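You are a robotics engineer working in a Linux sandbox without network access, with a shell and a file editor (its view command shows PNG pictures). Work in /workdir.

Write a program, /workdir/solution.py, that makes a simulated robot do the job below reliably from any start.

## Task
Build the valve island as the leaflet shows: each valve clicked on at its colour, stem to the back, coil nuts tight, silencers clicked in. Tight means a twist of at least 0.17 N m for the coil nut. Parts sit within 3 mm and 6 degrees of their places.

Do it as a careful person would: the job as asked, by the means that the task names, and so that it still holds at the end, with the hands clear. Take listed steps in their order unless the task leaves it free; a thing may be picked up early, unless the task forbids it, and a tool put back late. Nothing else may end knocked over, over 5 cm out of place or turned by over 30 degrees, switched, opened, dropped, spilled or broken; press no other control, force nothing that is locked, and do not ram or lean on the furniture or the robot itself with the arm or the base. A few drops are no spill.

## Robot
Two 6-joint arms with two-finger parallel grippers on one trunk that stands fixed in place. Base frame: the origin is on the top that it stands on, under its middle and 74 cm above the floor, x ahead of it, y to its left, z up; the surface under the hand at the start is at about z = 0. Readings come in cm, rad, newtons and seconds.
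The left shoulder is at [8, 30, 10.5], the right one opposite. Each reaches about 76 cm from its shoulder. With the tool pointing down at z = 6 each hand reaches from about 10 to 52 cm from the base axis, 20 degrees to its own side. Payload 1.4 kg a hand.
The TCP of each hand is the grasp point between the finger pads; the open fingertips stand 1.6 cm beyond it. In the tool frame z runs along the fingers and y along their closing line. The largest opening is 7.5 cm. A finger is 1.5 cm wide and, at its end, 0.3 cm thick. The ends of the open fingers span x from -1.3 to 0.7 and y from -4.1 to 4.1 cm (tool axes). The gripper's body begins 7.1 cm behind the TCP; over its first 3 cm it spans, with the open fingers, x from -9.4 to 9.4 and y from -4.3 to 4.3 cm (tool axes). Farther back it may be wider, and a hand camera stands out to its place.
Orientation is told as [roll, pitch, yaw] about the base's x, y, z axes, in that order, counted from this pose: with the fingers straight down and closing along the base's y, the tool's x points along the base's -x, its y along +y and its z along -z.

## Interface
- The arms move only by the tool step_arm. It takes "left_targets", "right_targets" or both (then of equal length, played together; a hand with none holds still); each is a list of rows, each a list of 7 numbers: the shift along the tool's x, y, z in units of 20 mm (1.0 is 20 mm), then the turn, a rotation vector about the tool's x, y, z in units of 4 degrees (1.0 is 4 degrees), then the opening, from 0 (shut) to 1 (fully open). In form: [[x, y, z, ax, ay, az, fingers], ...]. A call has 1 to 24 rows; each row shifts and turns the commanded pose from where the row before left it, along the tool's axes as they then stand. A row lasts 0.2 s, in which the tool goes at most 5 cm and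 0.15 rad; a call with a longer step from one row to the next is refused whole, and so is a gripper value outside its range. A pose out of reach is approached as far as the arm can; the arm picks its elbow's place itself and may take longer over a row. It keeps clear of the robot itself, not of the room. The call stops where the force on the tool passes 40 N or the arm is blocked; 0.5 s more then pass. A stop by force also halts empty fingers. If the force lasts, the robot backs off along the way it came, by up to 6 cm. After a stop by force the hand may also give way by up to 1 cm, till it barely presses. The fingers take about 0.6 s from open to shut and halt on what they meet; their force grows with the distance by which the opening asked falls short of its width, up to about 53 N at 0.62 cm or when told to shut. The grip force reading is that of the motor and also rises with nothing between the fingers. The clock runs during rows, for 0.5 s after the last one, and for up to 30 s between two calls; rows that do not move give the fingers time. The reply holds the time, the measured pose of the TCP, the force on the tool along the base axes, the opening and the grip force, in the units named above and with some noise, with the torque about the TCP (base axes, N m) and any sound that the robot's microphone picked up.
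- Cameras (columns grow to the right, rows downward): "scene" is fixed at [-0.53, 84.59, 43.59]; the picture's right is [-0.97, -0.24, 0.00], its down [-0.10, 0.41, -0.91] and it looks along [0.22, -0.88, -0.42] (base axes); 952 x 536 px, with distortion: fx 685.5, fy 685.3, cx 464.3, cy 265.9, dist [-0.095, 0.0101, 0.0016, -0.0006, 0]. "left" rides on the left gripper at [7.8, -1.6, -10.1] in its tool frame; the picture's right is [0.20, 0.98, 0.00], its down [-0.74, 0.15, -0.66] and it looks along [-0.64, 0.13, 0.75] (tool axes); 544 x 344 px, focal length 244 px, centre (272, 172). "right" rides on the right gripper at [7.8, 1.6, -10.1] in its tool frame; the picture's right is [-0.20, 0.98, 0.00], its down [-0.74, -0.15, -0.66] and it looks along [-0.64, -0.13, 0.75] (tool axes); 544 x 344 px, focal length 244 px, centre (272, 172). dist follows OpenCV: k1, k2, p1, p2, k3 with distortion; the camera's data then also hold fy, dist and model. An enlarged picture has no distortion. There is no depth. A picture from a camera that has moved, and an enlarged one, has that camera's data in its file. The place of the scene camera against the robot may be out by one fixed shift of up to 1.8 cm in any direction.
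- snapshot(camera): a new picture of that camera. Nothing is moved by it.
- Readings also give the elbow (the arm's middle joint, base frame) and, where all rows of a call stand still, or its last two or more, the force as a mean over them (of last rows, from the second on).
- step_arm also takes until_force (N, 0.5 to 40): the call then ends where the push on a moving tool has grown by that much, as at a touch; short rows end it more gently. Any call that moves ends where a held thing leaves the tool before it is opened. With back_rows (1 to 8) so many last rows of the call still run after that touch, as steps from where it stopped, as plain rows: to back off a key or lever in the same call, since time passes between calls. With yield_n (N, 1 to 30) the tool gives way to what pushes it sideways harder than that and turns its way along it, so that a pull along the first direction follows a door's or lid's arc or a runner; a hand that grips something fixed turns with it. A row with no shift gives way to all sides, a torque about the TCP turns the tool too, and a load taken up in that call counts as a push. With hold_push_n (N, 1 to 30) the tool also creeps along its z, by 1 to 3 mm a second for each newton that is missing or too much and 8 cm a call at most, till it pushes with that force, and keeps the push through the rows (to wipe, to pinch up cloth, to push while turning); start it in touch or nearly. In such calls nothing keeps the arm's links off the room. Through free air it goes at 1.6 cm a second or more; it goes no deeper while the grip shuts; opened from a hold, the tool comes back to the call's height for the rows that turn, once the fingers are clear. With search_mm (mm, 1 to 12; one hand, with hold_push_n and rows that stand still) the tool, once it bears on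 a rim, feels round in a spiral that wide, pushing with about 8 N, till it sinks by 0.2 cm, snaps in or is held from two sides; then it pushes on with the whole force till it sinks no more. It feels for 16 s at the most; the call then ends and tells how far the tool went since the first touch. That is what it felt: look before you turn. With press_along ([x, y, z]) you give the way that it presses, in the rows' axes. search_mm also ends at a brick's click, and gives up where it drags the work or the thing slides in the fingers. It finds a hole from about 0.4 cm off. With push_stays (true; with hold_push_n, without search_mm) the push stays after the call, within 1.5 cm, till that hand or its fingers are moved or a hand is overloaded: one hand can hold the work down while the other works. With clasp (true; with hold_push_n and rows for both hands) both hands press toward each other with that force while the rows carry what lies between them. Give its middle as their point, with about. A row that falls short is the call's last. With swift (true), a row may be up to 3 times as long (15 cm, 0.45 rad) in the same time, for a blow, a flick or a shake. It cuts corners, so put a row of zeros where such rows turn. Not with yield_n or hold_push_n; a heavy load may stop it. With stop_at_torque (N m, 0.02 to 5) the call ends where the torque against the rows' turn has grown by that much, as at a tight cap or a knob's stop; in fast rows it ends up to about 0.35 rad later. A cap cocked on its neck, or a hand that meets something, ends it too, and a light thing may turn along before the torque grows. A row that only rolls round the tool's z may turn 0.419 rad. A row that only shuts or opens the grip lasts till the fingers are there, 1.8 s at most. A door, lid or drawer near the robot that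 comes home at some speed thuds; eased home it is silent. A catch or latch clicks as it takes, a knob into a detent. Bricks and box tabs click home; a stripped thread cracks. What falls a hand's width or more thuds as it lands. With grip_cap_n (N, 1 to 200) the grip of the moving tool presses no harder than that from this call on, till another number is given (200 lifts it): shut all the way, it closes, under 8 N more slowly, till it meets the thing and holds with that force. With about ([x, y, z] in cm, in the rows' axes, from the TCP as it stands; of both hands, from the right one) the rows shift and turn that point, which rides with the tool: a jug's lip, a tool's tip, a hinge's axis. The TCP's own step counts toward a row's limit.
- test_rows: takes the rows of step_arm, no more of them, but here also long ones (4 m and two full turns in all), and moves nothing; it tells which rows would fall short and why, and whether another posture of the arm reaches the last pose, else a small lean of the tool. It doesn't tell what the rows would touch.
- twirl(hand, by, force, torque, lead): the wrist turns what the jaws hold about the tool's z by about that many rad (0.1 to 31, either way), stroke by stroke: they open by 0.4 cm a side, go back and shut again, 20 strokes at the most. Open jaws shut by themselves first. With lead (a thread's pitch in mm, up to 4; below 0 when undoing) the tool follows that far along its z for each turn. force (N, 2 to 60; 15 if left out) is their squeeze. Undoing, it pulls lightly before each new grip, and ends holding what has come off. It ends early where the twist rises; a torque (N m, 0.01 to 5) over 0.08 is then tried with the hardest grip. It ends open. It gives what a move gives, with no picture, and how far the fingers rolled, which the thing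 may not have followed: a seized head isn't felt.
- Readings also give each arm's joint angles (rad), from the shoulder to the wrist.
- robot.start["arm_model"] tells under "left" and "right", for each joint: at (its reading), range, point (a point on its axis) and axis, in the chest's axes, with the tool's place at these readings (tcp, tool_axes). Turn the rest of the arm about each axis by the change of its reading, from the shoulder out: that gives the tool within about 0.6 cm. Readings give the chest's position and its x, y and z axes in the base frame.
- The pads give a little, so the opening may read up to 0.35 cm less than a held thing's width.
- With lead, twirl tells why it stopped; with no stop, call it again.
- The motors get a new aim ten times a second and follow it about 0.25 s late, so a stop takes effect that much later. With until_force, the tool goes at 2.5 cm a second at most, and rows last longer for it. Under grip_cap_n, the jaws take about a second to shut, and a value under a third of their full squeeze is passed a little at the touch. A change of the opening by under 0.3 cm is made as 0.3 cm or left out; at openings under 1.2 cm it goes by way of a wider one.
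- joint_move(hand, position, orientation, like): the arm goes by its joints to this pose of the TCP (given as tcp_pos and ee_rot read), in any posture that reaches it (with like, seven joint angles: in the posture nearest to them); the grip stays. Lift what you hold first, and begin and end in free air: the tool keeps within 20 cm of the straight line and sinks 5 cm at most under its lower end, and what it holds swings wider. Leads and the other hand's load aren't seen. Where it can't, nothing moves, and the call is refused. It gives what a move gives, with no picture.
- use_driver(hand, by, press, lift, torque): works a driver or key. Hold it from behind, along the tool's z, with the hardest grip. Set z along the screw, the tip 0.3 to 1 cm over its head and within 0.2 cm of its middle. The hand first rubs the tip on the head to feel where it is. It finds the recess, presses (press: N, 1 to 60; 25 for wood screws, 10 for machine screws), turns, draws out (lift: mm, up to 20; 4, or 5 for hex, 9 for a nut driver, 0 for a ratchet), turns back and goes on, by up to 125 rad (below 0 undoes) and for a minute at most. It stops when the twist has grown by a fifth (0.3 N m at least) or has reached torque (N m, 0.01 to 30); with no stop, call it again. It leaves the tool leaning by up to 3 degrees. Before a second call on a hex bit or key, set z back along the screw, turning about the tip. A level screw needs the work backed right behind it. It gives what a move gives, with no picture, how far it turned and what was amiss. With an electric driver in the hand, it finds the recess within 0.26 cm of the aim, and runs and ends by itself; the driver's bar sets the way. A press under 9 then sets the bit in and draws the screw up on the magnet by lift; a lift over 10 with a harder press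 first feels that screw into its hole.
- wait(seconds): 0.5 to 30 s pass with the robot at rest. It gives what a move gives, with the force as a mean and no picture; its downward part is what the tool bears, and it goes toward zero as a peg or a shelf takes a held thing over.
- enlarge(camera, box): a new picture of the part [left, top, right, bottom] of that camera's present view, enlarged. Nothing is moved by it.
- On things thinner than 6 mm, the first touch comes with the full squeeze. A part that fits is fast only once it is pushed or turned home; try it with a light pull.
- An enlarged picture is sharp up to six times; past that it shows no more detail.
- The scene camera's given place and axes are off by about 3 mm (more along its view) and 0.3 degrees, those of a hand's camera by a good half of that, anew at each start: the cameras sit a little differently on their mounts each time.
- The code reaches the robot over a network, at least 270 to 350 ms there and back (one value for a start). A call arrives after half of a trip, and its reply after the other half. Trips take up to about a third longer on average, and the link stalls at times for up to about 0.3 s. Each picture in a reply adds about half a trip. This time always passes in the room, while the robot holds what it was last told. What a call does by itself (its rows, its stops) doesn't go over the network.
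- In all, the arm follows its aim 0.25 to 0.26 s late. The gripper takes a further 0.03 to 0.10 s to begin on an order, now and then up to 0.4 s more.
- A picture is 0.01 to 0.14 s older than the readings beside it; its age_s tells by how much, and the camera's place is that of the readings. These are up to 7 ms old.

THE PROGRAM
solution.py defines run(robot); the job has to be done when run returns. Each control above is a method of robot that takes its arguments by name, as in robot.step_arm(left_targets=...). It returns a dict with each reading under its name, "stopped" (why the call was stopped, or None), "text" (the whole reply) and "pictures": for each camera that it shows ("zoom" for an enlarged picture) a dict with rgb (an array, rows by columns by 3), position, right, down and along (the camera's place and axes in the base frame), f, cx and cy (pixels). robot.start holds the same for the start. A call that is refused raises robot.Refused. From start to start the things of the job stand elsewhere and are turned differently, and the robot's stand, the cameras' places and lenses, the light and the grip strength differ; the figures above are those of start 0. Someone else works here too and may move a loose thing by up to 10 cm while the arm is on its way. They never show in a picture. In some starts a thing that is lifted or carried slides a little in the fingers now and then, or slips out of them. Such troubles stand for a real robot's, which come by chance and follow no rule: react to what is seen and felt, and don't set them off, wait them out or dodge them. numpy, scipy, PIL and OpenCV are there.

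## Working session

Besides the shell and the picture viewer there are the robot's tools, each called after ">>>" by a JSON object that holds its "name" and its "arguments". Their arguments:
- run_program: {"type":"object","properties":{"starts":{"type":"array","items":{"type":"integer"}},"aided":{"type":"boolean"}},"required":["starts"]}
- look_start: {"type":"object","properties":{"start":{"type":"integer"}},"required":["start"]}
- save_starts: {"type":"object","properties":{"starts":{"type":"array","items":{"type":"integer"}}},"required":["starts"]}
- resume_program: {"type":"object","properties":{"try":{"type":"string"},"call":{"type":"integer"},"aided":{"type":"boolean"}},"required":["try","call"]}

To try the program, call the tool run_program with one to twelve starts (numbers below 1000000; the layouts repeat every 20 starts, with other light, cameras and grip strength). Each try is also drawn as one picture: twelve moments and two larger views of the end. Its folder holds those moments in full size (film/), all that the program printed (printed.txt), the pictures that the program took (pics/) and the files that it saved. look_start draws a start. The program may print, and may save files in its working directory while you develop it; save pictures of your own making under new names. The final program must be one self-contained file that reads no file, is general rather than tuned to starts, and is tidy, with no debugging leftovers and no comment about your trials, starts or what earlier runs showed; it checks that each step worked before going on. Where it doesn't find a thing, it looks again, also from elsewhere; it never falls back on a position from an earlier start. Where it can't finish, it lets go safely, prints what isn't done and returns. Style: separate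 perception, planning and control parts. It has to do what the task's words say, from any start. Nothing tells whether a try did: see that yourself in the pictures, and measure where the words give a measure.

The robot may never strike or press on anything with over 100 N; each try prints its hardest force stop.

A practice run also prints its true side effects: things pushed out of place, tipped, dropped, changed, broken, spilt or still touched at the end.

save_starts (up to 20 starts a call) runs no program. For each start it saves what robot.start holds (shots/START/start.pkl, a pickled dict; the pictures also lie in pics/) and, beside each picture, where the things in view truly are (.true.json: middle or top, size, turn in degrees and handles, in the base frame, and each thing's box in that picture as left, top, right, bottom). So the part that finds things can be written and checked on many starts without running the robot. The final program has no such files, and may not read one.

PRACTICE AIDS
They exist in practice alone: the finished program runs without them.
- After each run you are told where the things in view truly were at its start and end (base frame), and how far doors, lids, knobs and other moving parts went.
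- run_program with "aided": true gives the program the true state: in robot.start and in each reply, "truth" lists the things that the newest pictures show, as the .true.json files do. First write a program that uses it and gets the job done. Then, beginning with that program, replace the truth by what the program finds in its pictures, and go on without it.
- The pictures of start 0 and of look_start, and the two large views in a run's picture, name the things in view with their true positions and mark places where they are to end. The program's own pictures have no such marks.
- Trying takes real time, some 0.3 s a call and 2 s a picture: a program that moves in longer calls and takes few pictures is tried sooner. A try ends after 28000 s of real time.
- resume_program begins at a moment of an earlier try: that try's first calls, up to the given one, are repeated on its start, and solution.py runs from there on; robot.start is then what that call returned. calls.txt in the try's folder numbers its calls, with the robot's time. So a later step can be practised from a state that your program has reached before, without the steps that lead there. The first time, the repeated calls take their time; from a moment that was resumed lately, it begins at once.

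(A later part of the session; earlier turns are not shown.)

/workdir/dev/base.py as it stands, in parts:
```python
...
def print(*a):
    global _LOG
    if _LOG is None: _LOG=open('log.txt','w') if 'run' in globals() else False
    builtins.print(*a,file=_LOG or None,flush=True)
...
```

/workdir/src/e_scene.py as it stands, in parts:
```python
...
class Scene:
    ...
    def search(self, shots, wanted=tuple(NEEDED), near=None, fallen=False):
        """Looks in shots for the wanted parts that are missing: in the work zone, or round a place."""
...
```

```bash
cd /workdir; cat src/k_job.py; cat src/i_skills.py
```

```text
# ======================================================================================
# The job
# ======================================================================================

PATIENCE = 12


class Job:
    """Takes the leaflet's steps in their order, and tries each again after trouble."""

    def __init__(self, robot):
        self.robot, self.fitter = robot, Fitter(robot)
        self.scene, self.attempt = self.fitter.scene, 0

    def steps(self):
        """Each kind of part with the seats that it goes on."""
        valves = [(VALVES[colour], (y,)) for colour, y in zip(self.scene.colours, STATIONS)]
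        return [(GASKET, STATIONS), *valves, (COIL, STATIONS), (NUT, STATIONS), (SILENCER, PORTS)]

    def open_seats(self, kind, seats):
        return [y for y in seats if not any(p.kind is kind and p.seat == y and p.firm for p in self.scene.parts)]

    def undone(self):
        """What is left to do, in words."""
        if self.scene.colours is None:
            return ["everything"]
        counts = [(len(self.open_seats(kind, seats)), kind.name) for kind, seats in self.steps()]
        return ["%d x %s" % (count, name) for count, name in counts if count]

    def persist(self, action, *arguments):
        """Does something, and after trouble recovers and does it again. Moves that were not begun count for little."""
        self.attempt = 0
        while True:
            try:
                if self.attempt:
                    self.fitter.recover()
                return action(*arguments)
            except (Trouble, self.robot.Refused) as trouble:
                log("TROUBLE", trouble)  #dev
                save_state(self.fitter, "t%d" % DEV["calls"])  #dev
                print("Setback: %s" % trouble)
                self.attempt += 0.15 if isinstance(trouble, Barred) else 1
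                if self.attempt >= PATIENCE:
                    raise Trouble(str(trouble)) from trouble

    def survey(self):
        self.fitter.survey(0.15 if self.attempt else 0.0, 2 if self.attempt < 2 else 1)

    def next_move(self, kind, goals):
        """Has a hand take a part, unless one is held, and tells where that part goes."""
        fitter, scene = self.fitter, self.scene
        move = None
        if fitter.held is None:
            if not scene.loose(kind) or kind in scene.last_seen:
                fitter.find(kind)
            for coil in scene.loose(kind) if kind is COIL else ():
                fitter.read_label(coil, fitter.locate)
            move = plan_move(scene, scene.loose(kind), goals, fitter.random, np.clip(self.attempt - 1, 0, 3))
            if move is None:
                fitter.look_round(scene.loose(kind))
                raise Trouble("no %s can be gripped" % kind.name)
            fitter.take(move)
            move = None if move.part.needs_regrasp else adapted(scene, move)
        move = move or plan_held(scene, fitter.held, fitter.arm.hand, fitter.arm.width, goals, fitter.random)
        if move is None:
            fitter.lay_down()
            raise Trouble("the %s cannot be mounted from its grip" % kind.name)
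        return move

    def install(self, kind, seats):
        """Gets one more part of a kind onto one of the seats, by way of the table if it must be gripped anew."""
        fitter = self.fitter
        for _ in range(7):
            started = [p for p in self.scene.parts if p.kind is kind and p.mounted and not p.firm]
            if started:
                return (fitter.tighten if kind is NUT else fitter.secure)(started[0])
            move = self.next_move(kind, [seat_of(self.scene, kind, y) for y in seats])
            (fitter.mount if move.place.is_seat else fitter.set_down)(move)
        raise Trouble("the %s cannot be brought to its seat" % kind.name)

    def build(self):
        """Builds the island. Returns the faults that a last look at it shows."""
        self.persist(self.fitter.measure_fingers)
        self.persist(self.survey)
        save_state(self.fitter, "survey")  #dev
        for kind, seats in self.steps():
            while left := self.open_seats(kind, seats):
                self.persist(self.install, kind, left)
                save_state(self.fitter, "p%d" % sum(p.mounted for p in self.scene.parts))  #dev
        return self.persist(self.fitter.review)

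    def withdraw(self):
        """Lays down what is held, and takes the hands clear."""
        if self.fitter.held is not None:
            self.fitter.recover()
        if self.fitter.held is not None:
            self.fitter.lay_down()
        self.fitter.park()


def run(robot):
    job = Job(robot)
    try:
        faults = job.build()
    except Trouble as trouble:
        faults = [str(trouble)]
    try:
        job.persist(job.withdraw)
    except Trouble as trouble:
        faults.append("the hands are not clear: %s" % trouble)
    faults += ["not mounted: " + left for left in job.undone()]
    print("Not done: " + "; ".join(faults) if faults else "The valve island is built.")


# ======================================================================================
# Control: looking, travelling, taking and setting down
# ======================================================================================

SURVEY = np.array([[0.5, -0.3, 1.9, 1.4, 2.3, -1.8], [0.5, 0, 1.7, 1.3, 1.1, 1.8], [0.2, 0, 1.7, 1.3, 0.9, 1.6],
                   [0, -0.3, 1.9, 1.4, 1.2, 1.3], [-0.5, 0, 1.5, 1.3, 1.3, 1.3], [-0.6, -0.1, 1.7, 1.4, 1.1, 1.8]])
RISEN = np.array([0, 0, 1.55, 1.35, 1.57, 0])
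TRAVEL_SPEED, EMPTY, SLIPPED = 3.5, 0.6, 0.45
FIRM_GRIP, SOFT_GRIP = 200, 14


class Worker:
    """The two arms with their cameras. One arm works at a time; the other is parked."""

    def __init__(self, robot):
        self.robot, self.calibration = robot, Calibration(robot.start)
        self.scene, self.random = Scene(self.calibration), np.random.default_rng(0)
        self.arms = {hand: Arm(robot, hand, self.calibration) for hand in HANDS}
        self.lenses = {hand: lens_of(robot.start["pictures"][hand]) for hand in HANDS}
        self.arm, self.balance, self.held = self.arms[HANDS[0]], {}, None

    def room(self, without=None):
        return Room(self.scene, self.arm.hand, {hand: arm.q for hand, arm in self.arms.items()}, without)

    def shoot(self, points=None):
        """Takes a picture; if points are given, one that is enlarged round them."""
        hand = self.arm.hand
        if points is None:
            picture = self.robot.snapshot(camera=hand)["pictures"][hand]
        else:
            box = zoom_box(self.lenses[hand], moved(inverse(self.calibration.camera(hand, self.arm.q)), points))
            picture = self.robot.enlarge(camera=hand, box=box)["pictures"]["zoom"]
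        shot = Shot(picture, hand, self.arm.width, self.calibration, self.balance.get(hand))
        if points is None:
            self.balance[hand] = shot.view.balance
        keep(shot, picture)  #dev
        return shot

    def use(self, hand):
        if hand != self.arm.hand:
            self.park()
            self.arm = self.arms[hand]

    def park(self):
        if np.abs(self.arm.q - PARKED).max() > 0.1:
            self.travel(PARKED)

    def travel(self, q, opening=None):
        """Takes the arm to a posture by a free route. The fingers change their opening once they are there."""
        arm = self.arm
        load = None if self.held is None else moved(self.held.grip, self.held.kind.shape.skin)
        arm.get_in_step()
        arm.trim = np.eye(4)
        path = self.room().route(arm.q, q, max(arm.width, opening or 0), load)
        if path is None:
            arm.chain.barred.append(q)
            raise Barred("no free route")
        arm.follow(path, TRAVEL_SPEED, rest=1, test=True)
        if opening not in (None, arm.opening):
            arm.fingers(opening)

    def hover(self, hand, tool, rise, opening=None):
        """Takes a hand to a height above a tool pose."""
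        self.use(hand)
        self.travel(self.calibration.leaning_posture(hand, shifted(tool, rise * Z)), opening)

    def rise(self, height):
        self.arm.line(shifted(self.arm.pose, height * Z), 1.0, rest=1, free=False)

    def look_at(self, points, distance, normals=None):
        """Takes a picture of points from the best viewpoint of either hand. Returns None if there is none."""
        views = []
        for hand, arm in self.arms.items():
            room = Room(self.scene, hand, dict.fromkeys(HANDS, PARKED))
            views.append((*room.viewpoint(arm.q, points, distance, self.random, normals), hand))
        _, q, hand = max(views, key=lambda view: view[0])
        if q is None:
            return None
        self.use(hand)
        self.travel(q, SHUT)
        shot = self.shoot()
        self.scene.sight_manifold(shot)
        return shot

    def measure_fingers(self):
        """Learns how each camera sits against its open fingers; from another posture if they do not show well."""
        for self.arm in self.arms.values():
            if not self.scene.sight_fingers(self.shoot()):
                self.arm.get_in_step()
                self.arm.follow(RISEN[None], TRAVEL_SPEED, rest=1)
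                self.scene.sight_fingers(self.shoot())

    def _tour(self, postures, via):
        """Takes a picture in each posture; the arm comes and goes by way of another, and ends parked."""
        self.arm.opening = SHUT
        self.arm.get_in_step()
        self.arm.follow(via[None], TRAVEL_SPEED)
        for q in postures:
            self.arm.follow(q[None], TRAVEL_SPEED, rest=1)
            yield self.shoot()
        self.arm.follow(np.array([via, PARKED]), TRAVEL_SPEED)

    def survey(self, jitter, hands):
        """Looks over the table with both hands, calibrates at least so many on the manifold, and finds the parts."""
        scene, shots = self.scene, {}
        for hand, self.arm in self.arms.items():
            shots[hand] = list(self._tour(SURVEY + jitter * self.random.uniform(-1, 1, SURVEY.shape), RISEN))
        found = [hand for hand in HANDS if scene.find_manifold(shots[hand])]
        if not found:
            raise Trouble("the manifold was not found")
        for shot in sum((shots[hand] for hand in found), []):
            if shot.sighted is None:
                scene.sight_manifold(shot)
        for hand in sorted(HANDS, key=found.count):
            self.arm = self.arms[hand]
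            for shot in self._tour(manifold_views(scene, hand), READY):
                shots[hand].append(shot)
                if hand in found:
                    scene.sight_manifold(shot)
                elif scene.find_manifold([shot]):
                    found.append(hand)
        if len(found) < hands:
            raise Trouble("the manifold was not seen by both hands")
        shots = sum((shots[hand] for hand in found), [])
        log("survey", found, [s.sighted is not None for s in shots])  #dev
        scene.take_stock(shots)

    def find(self, kind):
        """Looks for a part that is missing, from ever new places."""
        scene, missing, shots = self.scene, self.scene.missing(kind), []
        near, fallen = scene.last_seen.pop(kind, (None, False))
        for place, centre in search_places(scene, near):
            shot = self.look_at(place + CROSS * (7, 7, 0), 25)
            if shot is not None:
                shots = [shot] + shots[:2]
                scene.search(shots, [kind], centre, fallen)
                log("find", kind.name, place, missing, scene.missing(kind))  #dev
                if scene.missing(kind) < missing:
                    scene.carve(shots)
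                    return
        scene.last_seen[kind] = (near, True)
        raise Trouble("a %s was not found" % kind.name)

    def look_round(self, parts):
        """Looks again at parts and at the room round them, from two places each."""
        for part in parts:
            points, side = part.middle + CROSS * (4, 4, 0), self.random.uniform(-1, 1, 3) * (1, 1, 0)
            shots = [self.look_at(points, 20, unit(Z + way)[None]) for way in (side, -side)]
            self.scene.search(list(filter(None, shots)))
            self.scene.carve(filter(None, shots))
            self.locate(part)

    def read_label(self, coil, measure):
        """Measures a coil from its sides until it is plain which of them has the label, or until it gives up."""
        for _ in range(6):
            if coil.label_known:
                return
            sides = coil.pose @ CUBE[coil.label >= min(-1.5, coil.label.max() - 1.2)]
            sides = sides[sides[:, 2, 0] < 0.7]
            if self.look_at((sides @ (-1.41, 0, COIL_HEIGHT / 2, 1))[:, :3], 15, -sides[:, :3, 0]):
                measure(coil)
            log("label", coil.label[:4], math.degrees(math.atan2(coil.pose[1, 0], coil.pose[0, 0])) - 90, truth_of(coil))  #dev

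    def locate(self, part):
        """Finds the pose of a part under the hand. The height at which it seems to rest tells the hand's own height."""
        shape = part.kind.shape
        shot = self.shoot(moved(part.pose, shape.middle + (shape.reach + 1.5) * CROSS))
        others = self.scene.surroundings(shot, part)
        fit = fit_part(shot, shape, part.pose, resting_doubt(part.pose, 0.4, 6 * DEG, 0.3, DEG), others)
        sag = moved(fit.pose, part.kind.body)[2] - part.middle[2]
        if part.mishaps or fit.quality < GOOD_PART:
            leaning = fit_leaning(shot, part.kind, part.pose, others)
            log("leaning %.2f %.2f" % (fit.quality, leaning.quality), to_step(leaning.pose @ inverse(fit.pose))[3:] / DEG)  #dev
            if leaning.quality > max(fit.quality, GOOD_PART) + 0.08:
                fit, sag = leaning, 0.0
        show(shot, fit, part.kind.name)  #dev
        if fit.quality < GOOD_PART:
            log("locate failed %.2f %.2f" % (fit.quality, fit.share), part.middle, truth_of(part))  #dev
            self.scene.forget(part, part.middle, part.mishaps > 0)
            raise Trouble("the %s is not where it was" % part.kind.name)
        shot.correct(-sag * Z)
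        self.arm.trim_by(shot)
        part.pose, part.quality = shifted(fit.pose, -sag * Z), fit.quality
        if part.kind is COIL:
            part.weigh_label(shot, self.scene.surroundings(shot, part))

    def _opening(self, part, tool, width):
        """The widest opening for which there is room round a grasp."""
        room, q = self.room(part), self.calibration.posture(self.arm.hand, tool)[None]
        openings = np.minimum(width + np.array([2.0, 1.5, 1.1, LEAST_GAP]), FULL_OPENING)
        clear = np.array([room.around(q, opening)[0, 0] for opening in openings])
        return openings[np.argmax(clear >= min(0.35, clear.max() - 0.05))]

    def take(self, move):
        """Goes over a part, makes sure of where it is, grips it and lifts it."""
        self.use(move.hand)
        arm, part = self.arm, move.part
        rise, grasp = rise_over(part.kind, part.pose), inverse(part.pose) @ move.tool
        self.hover(move.hand, move.tool, rise, self._opening(part, move.tool, move.width))
        self.locate(part)
        tool = nearest_tool(part.kind, part.pose, inverse(grasp), move.tool)
        log("take", part.kind.name, move.hand, "shift", (tool - move.tool)[:3, 3], "tilt %d" % math.degrees(math.acos(-tool[2, 2])), "open %.1f" % arm.opening, "sag %.2f" % -arm.trim[2, 3], "q %.2f" % part.quality, truth_of(part), "->", move.place.y)  #dev
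        if separation(tool, move.tool)[0] > 0.8 or separation(tool, move.tool)[1] > 12 * DEG:
            raise Trouble("the %s has moved" % part.kind.name)
        overlap = moved(part.pose, part.kind.shape.corners)[:, 2].max() - moved(tool, FINGER_TIP * Z)[2]
        gap = arm.opening - move.width
        for height in (rise, overlap + 0.6) if gap < 1.3 else (rise,):
            arm.line(shifted(tool, height * Z), test=True)
            arm.settle(shifted(tool, height * Z), gap / 6, tries=3, worst=0.6)
        arm.line(tool, 1.0, rest=1, test=True)
        arm.settle(tool, 0.15, tries=5, vertical=0.5)
        sink = max(0, OVERLAP - 0.1 - overlap) + 0.15 * min(part.mishaps, 2)
        if sink > 0:
            arm.line(shifted(tool, -sink * Z), 0.3, rest=1, free=False)
        miss = (arm.pose - tool)[:3, 3]  #dev
        arm.fingers(0, SOFT_GRIP if part.kind is GASKET else FIRM_GRIP)
        log("  at grasp", miss, "width", arm.width, move.width, arm.reply[arm.hand + "_grasp_force"])  #dev
        if abs(arm.width - move.width + 0.1) > 0.4:
            part.upset()
            raise Trouble("the %s was not gripped well" % part.kind.name)
        part.grip, part.width, self.held = inverse(grasp), arm.width, part
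        part.needs_regrasp = part.kind is COIL and not part.label_known
        self.rise(rise)
        self.see_grip()

    def see_grip(self, shot=None):
        """Measures how the held part sits in the fingers."""
        part, shape = self.held, self.held.kind.shape
        if abs(self.arm.width - part.width) > SLIPPED:
            raise Trouble("the %s has slipped" % part.kind.name)
        shot = shot or self.shoot(moved(self.arm.pose @ part.grip, shape.middle + 1.3 * shape.reach * CROSS))
        part.grip = self.scene.fit_held(shot, part)

    def release(self, pose, rise, seat=None):
        """Lets go of the held part, which then lies at a pose or on a seat, and rises."""
        arm, part = self.arm, self.held
        arm.relax()
        arm.fingers(min(self._opening(part, arm.pose, arm.width), arm.width + LET_GO))
        part.pose, part.seat, part.grip, self.held = pose, seat, None, None
        self.rise(rise)

    def set_down(self, move):
        self.hover(move.hand, move.put, move.place.rise)
        self.see_grip()
        tool = nearest_tool(self.held.kind, move.place.pose, self.held.grip, move.put)
        self.arm.line(shifted(tool, -0.15 * Z), 0.8, rest=1, free=False, test=True)
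        self.release(move.place.settled, move.place.rise)

    def lay_down(self):
        """Gets rid of the held part without dropping it."""
        move = plan_lay_down(self.scene, self.held, self.arm.hand, self.arm.pose, self.random)
        if move is None:
            raise Trouble("there is no room to lay the %s down" % self.held.kind.name)
        self.set_down(move)
        self.scene.forget(move.part, move.part.middle, True)

    def recover(self):
        """After trouble: notes a part that has slipped, frees empty fingers and gets into free air."""
        arm, part = self.arm, self.held
        if part is not None:
            arm.fingers(0)
            if arm.width < EMPTY:
                self.held = None
                self.scene.forget(part, moved(arm.pose @ part.grip, part.kind.body), True)
        elif arm.opening < SHUT:
            arm.fingers(arm.width + 1.2)
        if self.room().clearance(arm.q, arm.width)[0] < 0.8:
            self._back_off()
        arm.get_in_step()
        if self.held is not None and abs(arm.width - part.width) > SLIPPED:
            part.grip, part.width = self.scene.fit_slid(self.shoot(), part), arm.width
            self.lay_down()
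        elif self.held is not None:
            self.see_grip()

    def _back_off(self):
        """Rises into free air; in one hop, and also to a side, if the robot itself is in the way."""
        arm, room = self.arm, self.room()
        least = min(0, room.joint_margin(arm.pose, 0))
        if room.joint_margin(arm.pose, 3.5) >= least:
            with contextlib.suppress(Trouble):
                arm.line(shifted(arm.pose, 3.5 * Z), 1.0, rest=1, free=False, test=True)
                return
        for shift in 3.5 * Z + 2.5 * np.array([0 * X, X, -X, Y, -Y]):
            if room.joint_margin(shifted(arm.pose, shift), 0) >= least:
                with contextlib.suppress(Trouble):
                    arm.hop(shift)
                    return
```

```bash
cd /workdir; sed -n 1,50p runs/063_start109/log.txt | cut -c1-200; echo ...; sed -n 160,200p runs/063_start109/log.txt | cut -c1-200; cat dev/e22.py
```

```text
[0 c1 p1] fingers left q 0.89 [ 0.19 -0.2  -0.13  0.01 -0.08  0.32]
[0 c2 p2] fingers right q 0.90 [ 0.05  0.02 -0.18 -0.04 -0.18 -0.12]
[139 c56 p20] survey ['left', 'right'] [False, True, True, False, False, False, True, True, True, False, True, True, False, False, True, True, True, True]
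[139 c56 p20] nuts [(array([15.25, 16.13,  0.65]), np.float64(-0.9999983294493228)), (array([24.22, 23.59,  0.65]), np.float64(-0.9999998644430345)), (array([40.43, 26.79,  0.65]), np.float64(0.999999
[180 c61 p21] leaning 0.88 0.91 [-4.33 -9.1  -0.17]
[180 c61 p21] take coil nut left shift [ 0.02  0.19 -0.  ] tilt 30 open 4.4 sag 0.02 q 0.88 TRUTH [24.3, 23.6, 0.7] yaw -73.0 tilt 0 err [-0.07  0.18 -0.05] -> None
[190 c68 p21]   at grasp [-0.11  0.1  -0.15] width 2.12 2.4 57.6
[192 c70 p22]   grip q 0.89 share 0.94 [ 0.01  0.01 -0.19 -0.06 -0.17 -0.03]
[192 c70 p22] tipping to [32.   22.47  1.48] -0.25881904510252063 tilt 44.824219439605955
[198 c73 p23]   grip q 0.90 share 0.94 [-0.    0.    0.01 -0.07 -0.34 -0.04]
[208 c79 p24] after [32.   21.84  1.21] 6.123233995736766e-17 TRUTH [31.9, 22.2, 1.1] yaw 0.0 tilt 90 err [ 0.1  -0.36  0.11]
[208 c79 p24] nuts [(array([15.25, 16.13,  0.65]), np.float64(-0.9999983294493228)), (array([32.  , 21.84,  1.21]), np.float64(6.123233995736766e-17)), (array([40.43, 26.79,  0.65]), np.float64(0.9999
[239 c87 p25] leaning 0.27 0.58 [-26.23  -0.67  -7.89]
[239 c87 p25] locate failed 0.27 1.00 [32.   21.84  1.21] TRUTH [31.9, 22.2, 1.1] yaw 0.0 tilt 90 err [ 0.1  -0.36  0.11]
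[239 c87 p25] TROUBLE the coil nut is not where it was
[239 c87 p25] STATE t87
[255 c94 p26] find coil nut [32.   21.84  0.  ] 1 0
[255 c94 p26] nuts [(array([15.25, 16.13,  0.65]), np.float64(-0.9999983294493228)), (array([40.43, 26.79,  0.65]), np.float64(0.9999996246600656)), (array([31.73, 22.25,  1.2 ]), np.float64(-0.001762
[278 c100 p27] leaning 0.81 0.81 [ -0.16 -23.12   0.25]
[278 c100 p27] take coil nut right shift [-0.19  0.21  0.01] tilt 37 open 4.4 sag 0.33 q 0.81 TRUTH [31.9, 22.2, 1.1] yaw 0.0 tilt 90 err [-0.35  0.26  0.1 ] -> None
[297 c112 p27]   at grasp [ 0.17 -0.03 -0.05] width 2.14 2.4 57.9
[300 c114 p28]   grip q 0.81 share 0.94 [-0.01  0.   -0.22 -0.06  0.28 -0.07]
[300 c114 p28] tipping to [11.11 -0.79  0.29] 0.9659258262890683 tilt 37.220830070524705
[308 c118 p29]   grip q 0.78 share 0.95 [ 0.03  0.01 -0.04 -0.04  0.21 -0.05]
[318 c124 p30] after [11.   -0.66  0.65] 1.0 TRUTH [10.9, -0.6, 0.7] yaw -70.0 tilt 180 err [ 0.1  -0.06 -0.05]
[318 c124 p30] nuts [(array([15.25, 16.13,  0.65]), np.float64(-0.9999983294493228)), (array([40.43, 26.79,  0.65]), np.float64(0.9999996246600656)), (array([11.  , -0.66,  0.65]), np.float64(1.0))]
[337 c130 p31] leaning 0.67 0.67 [ 1.48 -5.94  0.11]
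[337 c130 p31] take coil nut left shift [ 0.01  0.05 -0.01] tilt 30 open 4.4 sag 0.04 q 0.67 TRUTH [15.4, 16.1, 0.7] yaw -77.0 tilt 0 err [-0.14  0.08 -0.05] -> None
[345 c136 p31]   at grasp [-0.05  0.05 -0.13] width 2.28 2.4 57.7
[347 c138 p32]   grip q 0.83 share 0.97 [-0.08  0.01 -0.28 -0.01  0.85  0.  ]
[347 c138 p32] tipping to [ 17.   -15.03   1.48] -0.25881904510252063 tilt 45.85149033726164
[356 c142 p33]   grip q 0.89 share 0.97 [-0.   -0.   -0.    0.02  0.32  0.01]
[366 c148 p34] after [ 17.   -15.66   1.21] 6.123233995736766e-17 TRUTH [16.8, -15.4, 1.1] yaw 179.0 tilt 90 err [ 0.2  -0.26  0.11]
[366 c148 p34] nuts [(array([ 17.  , -15.66,   1.21]), np.float64(6.123233995736766e-17)), (array([40.43, 26.79,  0.65]), np.float64(0.9999996246600656)), (array([11.  , -0.66,  0.65]), np.float64(1.0
[389 c156 p35] leaning 0.80 0.80 [-0.57 -0.52 -0.04]
[389 c156 p35] take coil nut right shift [-0.21  0.2   0.02] tilt 43 open 4.4 sag 0.04 q 0.80 TRUTH [16.8, -15.4, 1.1] yaw 179.0 tilt 90 err [ 0.   -0.07  0.11] -> None
[400 c163 p35]   at grasp [0.18 0.11 0.09] width 2.12 2.4 58.3
[403 c165 p36]   grip q 0.78 share 0.96 [ 0.2   0.01 -0.   -0.04  0.26 -0.03]
[403 c165 p36] tipping to [ 40.94 -23.32   0.29] 0.9659258262890683 tilt 29.742855738427725
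[419 c170 p37]   grip q 0.75 share 0.96 [ 0.01 -0.   -0.01 -0.09  0.12 -0.09]
[428 c176 p38] after [ 41.   -23.16   0.65] 1.0 TRUTH [40.8, -23.3, 0.7] yaw 1.0 tilt 180 err [ 0.2   0.14 -0.05]
[428 c176 p38] nuts [(array([ 41.  , -23.16,   0.65]), np.float64(1.0)), (array([40.43, 26.79,  0.65]), np.float64(0.9999996246600656)), (array([11.  , -0.66,  0.65]), np.float64(1.0))]
[428 c176 p38] FLIPPING DONE
[428 c176 p38] STATE survey
[442 c182 p39] take gasket left shift [ 0.4  -0.19  0.  ] tilt 7 open 5.0 sag 0.09 q 0.93 TRUTH [48.2, 8.8, 1.6] yaw -90.0 tilt 0 err [ 0.05 -0.08  0.01] -> 0.0
[458 c192 p39]   at grasp [0.03 0.11 0.07] width 2.94 3.0 15.7
[461 c194 p40]   grip q 0.81 share 0.99 [ 0.03  0.03 -0.01  0.87 -0.33 -0.74]
[466 c197 p41]   grip q 0.90 share 0.99 [ 0.05  0.01  0.15  0.14 -0.74  0.4 ]
[473 c201 p41]     unsettled [-0.13  0.23  0.07] 3 [0.88 0.57 1.36 1.19 1.64 0.95]
[473 c202 p42]   grip q 0.90 share 0.99 [-0.    0.    0.01  0.09 -0.02  0.05]
...
[1085 c538 p94]   grip q 0.94 share 0.99 [ 0.16 -0.02 -0.05  0.09 -0.2   0.1 ]
[1090 c541 p95]   grip q 0.93 share 0.99 [ 0.    0.    0.01  0.07 -0.29 -0.01]
[1097 c545 p95]     unsettled [-0.12 -0.07  0.03] 3 [0.78 0.45 1.27 1.37 1.63 0.78]
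[1097 c546 p96]   grip q 0.90 share 0.99 [-0.   -0.   -0.   -0.01 -0.06  0.08]
[1097 c546 p96]   over [ 0.03  0.21  4.    0.16 -0.01  0.24] TRUTH [30.1, -1.9, 11.5] yaw -89.0 tilt 0 err [ 0.12 -0.11 -0.1 ]
[1107 c551 p96]   entered [ 0.1  -0.07  2.41 -1.02  0.15  0.01] [-0.8, -0.7, 0.3]
[1121 c559 p97]   off seat coil q 0.71 0.71 share 0.90 [ 0.02 -0.03 -0.09  0.08 -0.15  0.25] TRUTH [30.2, -2.2, 7.4] yaw -90.0 tilt 0 err [ 0.01 -0.04 -0.09]
[1121 c559 p97] STATE p8
[1140 c566 p98] take coil left shift [-0.08 -0.14 -0.  ] tilt 15 open 4.8 sag 0.16 q 0.93 TRUTH [10.6, -13.2, 1.4] yaw 176.0 tilt 0 err [-0.25 -0.21 -0.02] -> 5.8
[1154 c575 p98]   at grasp [ 0.08 -0.12  0.02] width 2.74 2.8 58.3
[1157 c577 p99]   grip q 0.89 share 0.99 [ 0.12  0.02 -0.08  0.21  0.28 -0.18]
[1164 c580 p100]   grip q 0.91 share 0.99 [ 0.02  0.    0.01 -0.18 -1.04 -0.08]
[1171 c584 p100]     unsettled [-0.04 -0.03  0.28] 3 [0.79 0.3  1.48 1.23 1.73 0.86]
[1171 c585 p101]   grip q 0.90 share 0.99 [ 0.02 -0.01 -0.02 -0.23 -0.04 -0.07]
[1171 c585 p101]   over [ 0.12  0.06  3.79  0.48 -0.25  0.34] TRUTH [30.2, 3.7, 11.2] yaw -90.0 tilt 0 err [ 0.17 -0.06 -0.01]
[1179 c589 p101]   entered [-0.07  0.16  2.64  0.85  0.17 -0.03] [1.3, 0.2, 0.7]
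[1194 c597 p102]   off seat coil q 0.78 0.77 share 0.91 [ 0.02  0.05 -0.05 -0.24 -0.43 -0.26] TRUTH [30.1, 3.7, 7.4] yaw -90.0 tilt 0 err [ 0.18 -0.06 -0.05]
[1194 c597 p102] STATE p9
[1213 c603 p103] leaning 0.70 0.70 [-0.65  0.11  0.13]
[1213 c603 p103] take coil nut right shift [-0.32 -0.17 -0.  ] tilt 1 open 4.4 sag -0.07 q 0.70 TRUTH [40.8, -23.3, 0.7] yaw 1.0 tilt 180 err [-0.12 -0.06 -0.05] -> -5.8
[1222 c609 p103]   at grasp [ 0.07  0.04 -0.2 ] width 2.27 2.4 58.2
[1224 c611 p104]   grip q 0.87 share 0.95 [-0.23  0.   -0.27  0.33 -0.5   0.  ]
[1233 c615 p105]   grip q 0.85 share 0.96 [ 0.02  0.01 -0.03  0.13  0.17 -0.  ]
[1240 c619 p105]     unsettled [-0.06 -0.02 -0.16] 3 [0.66 0.39 1.39 1.41 1.53 0.41]
[1240 c620 p106]   grip q 0.85 share 0.96 [ 0.01 -0.   -0.    0.01 -0.04 -0.  ]
[1240 c620 p106]   over [ 0.15 -0.07  1.38 -0.49  0.12 -0.  ] TRUTH [30.2, -7.9, 10.9] yaw 111.0 tilt 179 err [ 0.09  0.05 -0.07]
[1247 c623 p106]   entered [-0.03  0.06  0.76 -0.25  0.13  0.  ] [1.2, 0.1, 9.7]
[1253 c627 p107]   grip q 0.79 share 0.96 [-0.    0.03  0.01  0.49 -0.28 -0.  ]
[1253 c627 p107]   started 32 [ 0.06 -0.09  0.75] TRUTH [30.2, -8.1, 10.2] yaw 23.0 tilt 178 err [0.08 0.   0.  ]
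[1260 c631 p108]   off seat coil nut q 0.58 0.58 share 1.00 [ 0.01  0.    0.05 -1.1   0.97  0.02] TRUTH [30.2, -8.0, 9.5] yaw 21.0 tilt 180 err [0.03 0.02 0.  ]
[1291 c641 p109]    twist 0.06 False 0.62 lead 0.024 2.32 [0.14 0.03 0.63]
[1296 c642 p109]    twist 0.03 False 0.90 lead 0.015 2.32 [ 0.01 -0.03  0.6 ]
[1317 c647 p109]    twist 0.06 False 1.27 lead 0.023 2.28 [0.1  0.01 0.44]
[1321 c648 p109]    twist 0.03 False 1.54 lead 0.025 2.28 [ 0.01 -0.02  0.41]
[1344 c654 p109]    twist 0.07 False 1.91 lead 0.024 2.15 [0.27 0.02 0.67]
[1348 c655 p109]    twist 0.06 False 2.19 lead 0.022 2.15 [ 0.05 -0.16  0.63]
[1370 c660 p109]    twist 0.05 False 2.55 lead 0.025 2.16 [0.07 0.03 0.52]
[1374 c661 p109]    twist 0.05 False 2.83 lead 0.022 2.16 [0.02 0.02 0.53]
[1395 c666 p109]    twist 0.02 False 3.20 lead 0.028 2.16 [ 0.18 -0.04  0.57]
[1399 c667 p109]    twist 0.06 False 3.48 lead 0.024 2.16 [ 0.04 -0.13  0.57]
[1421 c672 p109]    twist 0.04 False 3.84 lead 0.027 2.16 [ 0.15 -0.01  0.51]

def _tip_once(self):
    f,scene=self.fitter,self.scene
    if f.held is None:
        if scene.missing(NUT): f.find(NUT)
        nuts=[p for p in scene.loose(NUT) if p.overturned]
        log('nuts',[(p.middle,p.pose[2,2]) for p in scene.loose(NUT)])
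        if not nuts: return False
        move=plan_move(scene,nuts,[seat_of(scene,NUT,0)],f.random,np.clip(self.attempt-1,0,3))
        if move is None: raise Trouble('no plan')
        f.take(move);move=adapted(scene,move)
    else: move=None
    move=move or plan_held(scene,f.held,f.arm.hand,f.arm.width,[seat_of(scene,NUT,0)],f.random)
    if move is None:
        f.lay_down();raise Trouble('cannot')
    log('tipping to',move.place.pose[:3,3],move.place.pose[2,2],'tilt',np.degrees(np.arccos(-move.put[2,2])))
    f.set_down(move)
    f.shoot(moved(move.part.pose,CROSS*4));log('after',move.part.middle,move.part.pose[2,2],truth_of(move.part))
    return True
_survey=Job.survey
def _flip_after_survey(self):
    _survey(self)
    if DEV.get('flipped'): return
    DEV['flipped']=1
    for nut in self.scene.loose(NUT)[:2]:
        nut.pose=nut.pose@frame(NUT_HEIGHT*Z,about(0,HALF));nut.mishaps=1
    for i in range(7):
        if not self.persist(_tip_once,self): break
    log('FLIPPING DONE');print('flipping done')
Job.survey=_flip_after_survey
```

```bash
cd /workdir; cat > dev/n12.py <<'E'
import glob,re
import numpy as np
rows=[]
for f in sorted(glob.glob('/workdir/runs/0[4-6]*/log.txt')):
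    L=open(f).read().split('\n')
    for i,l in enumerate(L):
        if ' started ' in l:
            m=re.search(r'started (\d+) \[(.*?)\].*tilt (\d+)',l)
            if not m: continue
            z=float(m.group(2).split()[2]);t=int(m.group(3))
            for k in L[i+1:i+4]:
                if 'off seat coil nut' in k:
                    mm=re.search(r'q (\S+) .*?\[(.*?)\] TRUTH \[(.*?)\]',k)
                    if mm: rows.append((t,z,float(mm.group(2).split()[2]),float(mm.group(1)),float(mm.group(3).split(',')[2]),f.split('/')[3]))
                    break
up=[r for r in rows if r[0]<90];dn=[r for r in rows if r[0]>=90]
a=np.array([r[1:5] for r in up]);print(len(up),np.percentile(a,[0,1,5,50,95,100],axis=0))
print(sorted(up,key=lambda r:r[2])[:6]);print(dn)
E
python dev/n12.py; grep -n "overturned\|def upset\|mishaps" -r src | cut -c1-170; sed -n 1,140p src/e_scene.py
```

```text
164 [[ 0.5     0.44    0.64   10.    ]
 [ 0.51    0.4663  0.7389 10.    ]
 [ 0.53    0.5115  0.7715 10.    ]
 [ 0.6     0.58    0.86   10.    ]
 [ 0.7085  0.68    0.9    10.1   ]
 [ 0.78    0.75    0.91   10.1   ]]
[(0, 0.57, 0.44, 0.75, 10.0, '053_start116'), (1, 0.59, 0.46, 0.83, 10.0, '053_start113'), (1, 0.5, 0.47, 0.83, 10.0, '041_start32'), (1, 0.52, 0.49, 0.8, 10.0, '054_start124'), (1, 0.67, 0.5, 0.84, 10.0, '054_start122'), (0, 0.56, 0.51, 0.84, 10.0, '041_start30')]
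[(179, 0.03, 0.04, 0.79, 9.5, '058_start151'), (178, 0.75, 0.05, 0.58, 9.5, '063_start109')]
src/e_scene.py:21:        self.grip, self.width, self.needs_regrasp, self.mishaps = None, None, False, 0
src/e_scene.py:34:    def overturned(self):
src/e_scene.py:46:        self.label += coil_evidence(shot, self.pose, others, self.mishaps and not self.firm)
src/e_scene.py:55:    def upset(self):
src/e_scene.py:57:        self.mishaps, self.label = self.mishaps + 1, np.zeros(len(CUBE))
src/e_scene.py:325:                    part.mishaps = int(fallen)
src/i_skills.py:173:        if part.mishaps or fit.quality < GOOD_PART:
src/i_skills.py:181:            self.scene.forget(part, part.middle, part.mishaps > 0)
src/i_skills.py:214:        sink = max(0, OVERLAP - 0.1 - overlap) + 0.15 * min(part.mishaps, 2)
src/g_planning.py:206:    """Where an overturned nut goes next: on its rim, or from there on its foot. It tips the last bit by itself."""
src/g_planning.py:237:        goals = tipping_places(part, spots) if spots and part.overturned else goals
src/g_planning.py:239:        ways = [n for n in part.kind.steady if spots and (part.mishaps or n < part.kind.usual)]


# ======================================================================================
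# Perception: the scene as it is known from all pictures
# ======================================================================================

GOOD_PART, FAIR_PART, GOOD_MANIFOLD, GOOD_FINGERS = 0.55, 0.4, 0.55, 0.6
WORK_ZONE = 34
LOOKS = {"brass": ["brass", "glare"]}


class Part:
    """A part. While it is held, grip is its pose in the tool's frame and width is the fingers' opening.

    It needs a regrasp if it would not go on from that grip, or if its label could not be seen where it lay.
    Once it is mounted, seat is its y on the manifold; it is home when it has clicked, and firm when that is checked.
    """

    def __init__(self, kind, pose, quality):
        self.kind, self.pose, self.quality = kind, pose, quality
        self.grip, self.width, self.needs_regrasp, self.mishaps = None, None, False, 0
        self.seat, self.home, self.firm = None, False, False
        self.turns, self.proud, self.label = 0.0, 0.0, np.zeros(len(CUBE))

    @property
    def mounted(self):
        return self.seat is not None

    @property
    def middle(self):
        return moved(self.pose, self.kind.body)

    @property
    def overturned(self):
        """Whether it is a nut that stands on its rim or is upside down."""
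        return self.kind is NUT and self.pose[2, 2] < 0.5

    @property
    def label_known(self):
        """Whether a coil's pose beats all its turns; which way up it is does not count while the label faces down."""
        rivals = np.delete(self.label, [0, CUBE_FLIPPED] if self.pose[2, 0] > 0.7 else [0])
        return self.label[0] - rivals.max() > 1.2

    def weigh_label(self, shot, others):
        """Adds a picture's evidence on how a coil is turned, and gives it the likeliest pose."""
        self.label += coil_evidence(shot, self.pose, others, self.mishaps and not self.firm)
        best = CUBE[self.label.argmax()]
        self.pose = self.pose @ best
        self.label = self.label[[np.abs(CUBE - best @ turn).sum((1, 2)).argmin() for turn in CUBE]]

    def doubt_label(self):
        """Forgets the evidence on a mounted coil's label, but for a slight belief that the coil has not turned."""
        self.label = np.r_[0.4, np.zeros(3), np.full(len(CUBE) - 4, -9.0)]

    def upset(self):
        """Notes a mishap, after which the part may lie in any way."""
        self.mishaps, self.label = self.mishaps + 1, np.zeros(len(CUBE))


class Clutter:
    """What else stands on the table: wherever no picture has shown the bare mat, or a known thing, behind a place."""

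    CELL = 0.5
    LEVELS = np.array([0.3, 1.0, 2.0, 3.5, 5.0, 7.0, 9.0, 11.0, 13.0])

    def __init__(self):
        axes = [np.arange(low, high, self.CELL) for low, high in zip(FIELD_LOW, FIELD_HIGH)]
        self.upright = np.stack(np.meshgrid(*axes, self.LEVELS, indexing="ij"), -1).astype(np.float32)
        self.leaning = self.upright + np.outer(self.LEVELS / LEAFLET_SLOPE, X).astype(np.float32)
        self.unseen = np.ones((2, *self.upright.shape[:3]), bool)
        self._field = None

    def carve(self, shot, known, held=()):
        mat = cv2.morphologyEx((shot.colours.like("mat") > 0.5).astype(np.uint8), cv2.MORPH_OPEN, round_kernel(5))
        tape = (shot.colours.like("yellow") > 0.3) & cv2.dilate(mat, round_kernel(21))
        floor = cv2.morphologyEx(mat | tape | shot.covered(known), cv2.MORPH_CLOSE, round_kernel(5))
        floor = (floor > 0) & ~shot.covered(shot.hand_bodies() + list(held))
        for points, unseen in zip((self.upright, self.leaning), self.unseen):
            pixels = shot.pixels(points[unseen])
            free = shot.view.inside(pixels)
            free[free] = floor[tuple(pixels[free, ::-1].astype(int).T)]
            unseen[unseen] = ~free
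        self._field = None

    def heights(self):
        """Columns where something may stand, and slopes where a leaflet may lean."""
        columns = np.r_[0, self.LEVELS[1:], self.LEVELS[-1] + 1][np.cumprod(self.unseen[0], axis=2).sum(2)]
        columns = ndimage.grey_opening(columns, size=(2, 2))
        leaning = ndimage.binary_opening(self.unseen[1].all(2), np.ones((3, 16)))
        leaning[:int((24 - FIELD_LOW[0]) / self.CELL)] = False
        columns[ndimage.binary_dilation(leaning, np.ones((11, 3)))] = 0
        behind = np.cumsum(np.cumsum(leaning, axis=0) > 0, axis=0) * self.CELL
        return np.where(behind > 0, np.minimum(behind * LEAFLET_SLOPE, 27), columns)

    def distance(self, points):
        if self._field is None:
            heights = self.heights()[..., None]
            empty = (np.arange(64) * self.CELL > heights) | (heights == 0)
            self._field = (ndimage.distance_transform_edt(empty) * self.CELL - 0.25).astype(np.float32)
        index = (points - np.r_[FIELD_LOW, 0]) / self.CELL
        return ndimage.map_coordinates(self._field, index.T, order=1, mode="nearest")


class Scene:
    def __init__(self, calibration):
        self.calibration = calibration
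        self.colours, self.manifold_shape, self.rack = None, None, None
        self.parts, self.clutter, self.last_seen = [], Clutter(), {}

    @property
    def manifold(self):
        return self.calibration.manifold()

    def fixtures(self):
        return [(self.manifold_shape, self.manifold)] + ([] if self.rack is None else [(RACK, self.rack)])

    def bodies(self, without=None):
        """The known things, but for the table and for what is held."""
        return self.fixtures() + [(p.kind.shape, p.pose) for p in self.parts if p is not without and p.grip is None]

    def surroundings(self, shot, without=None):
        """Everything that shows in a shot, but for one part."""
        held = [(p.kind.shape, shot.tool @ p.grip) for p in self.parts if p.grip is not None and p is not without]
        return shot.hand_bodies() + self.bodies(without) + held + [(TABLE, np.eye(4))]

    def loose(self, kind):
        return [p for p in self.parts if p.kind is kind and not p.mounted]

    def missing(self, kind):
        return NEEDED[kind] - sum(p.kind is kind for p in self.parts)

    def forget(self, part, place, fallen):
        """Notes that a part is lost near a place."""
        self.parts.remove(part)
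        self.last_seen[part.kind] = (place, fallen)

    def fit_held(self, shot, part):
        """A held part's pose in the tool's frame: near where it was, unless it fits clearly better farther off."""
        def fitted(swung, shift, swing, turn):
            grip = frame(PAD, about(1, swung * DEG)) @ frame(-PAD) @ part.grip
```

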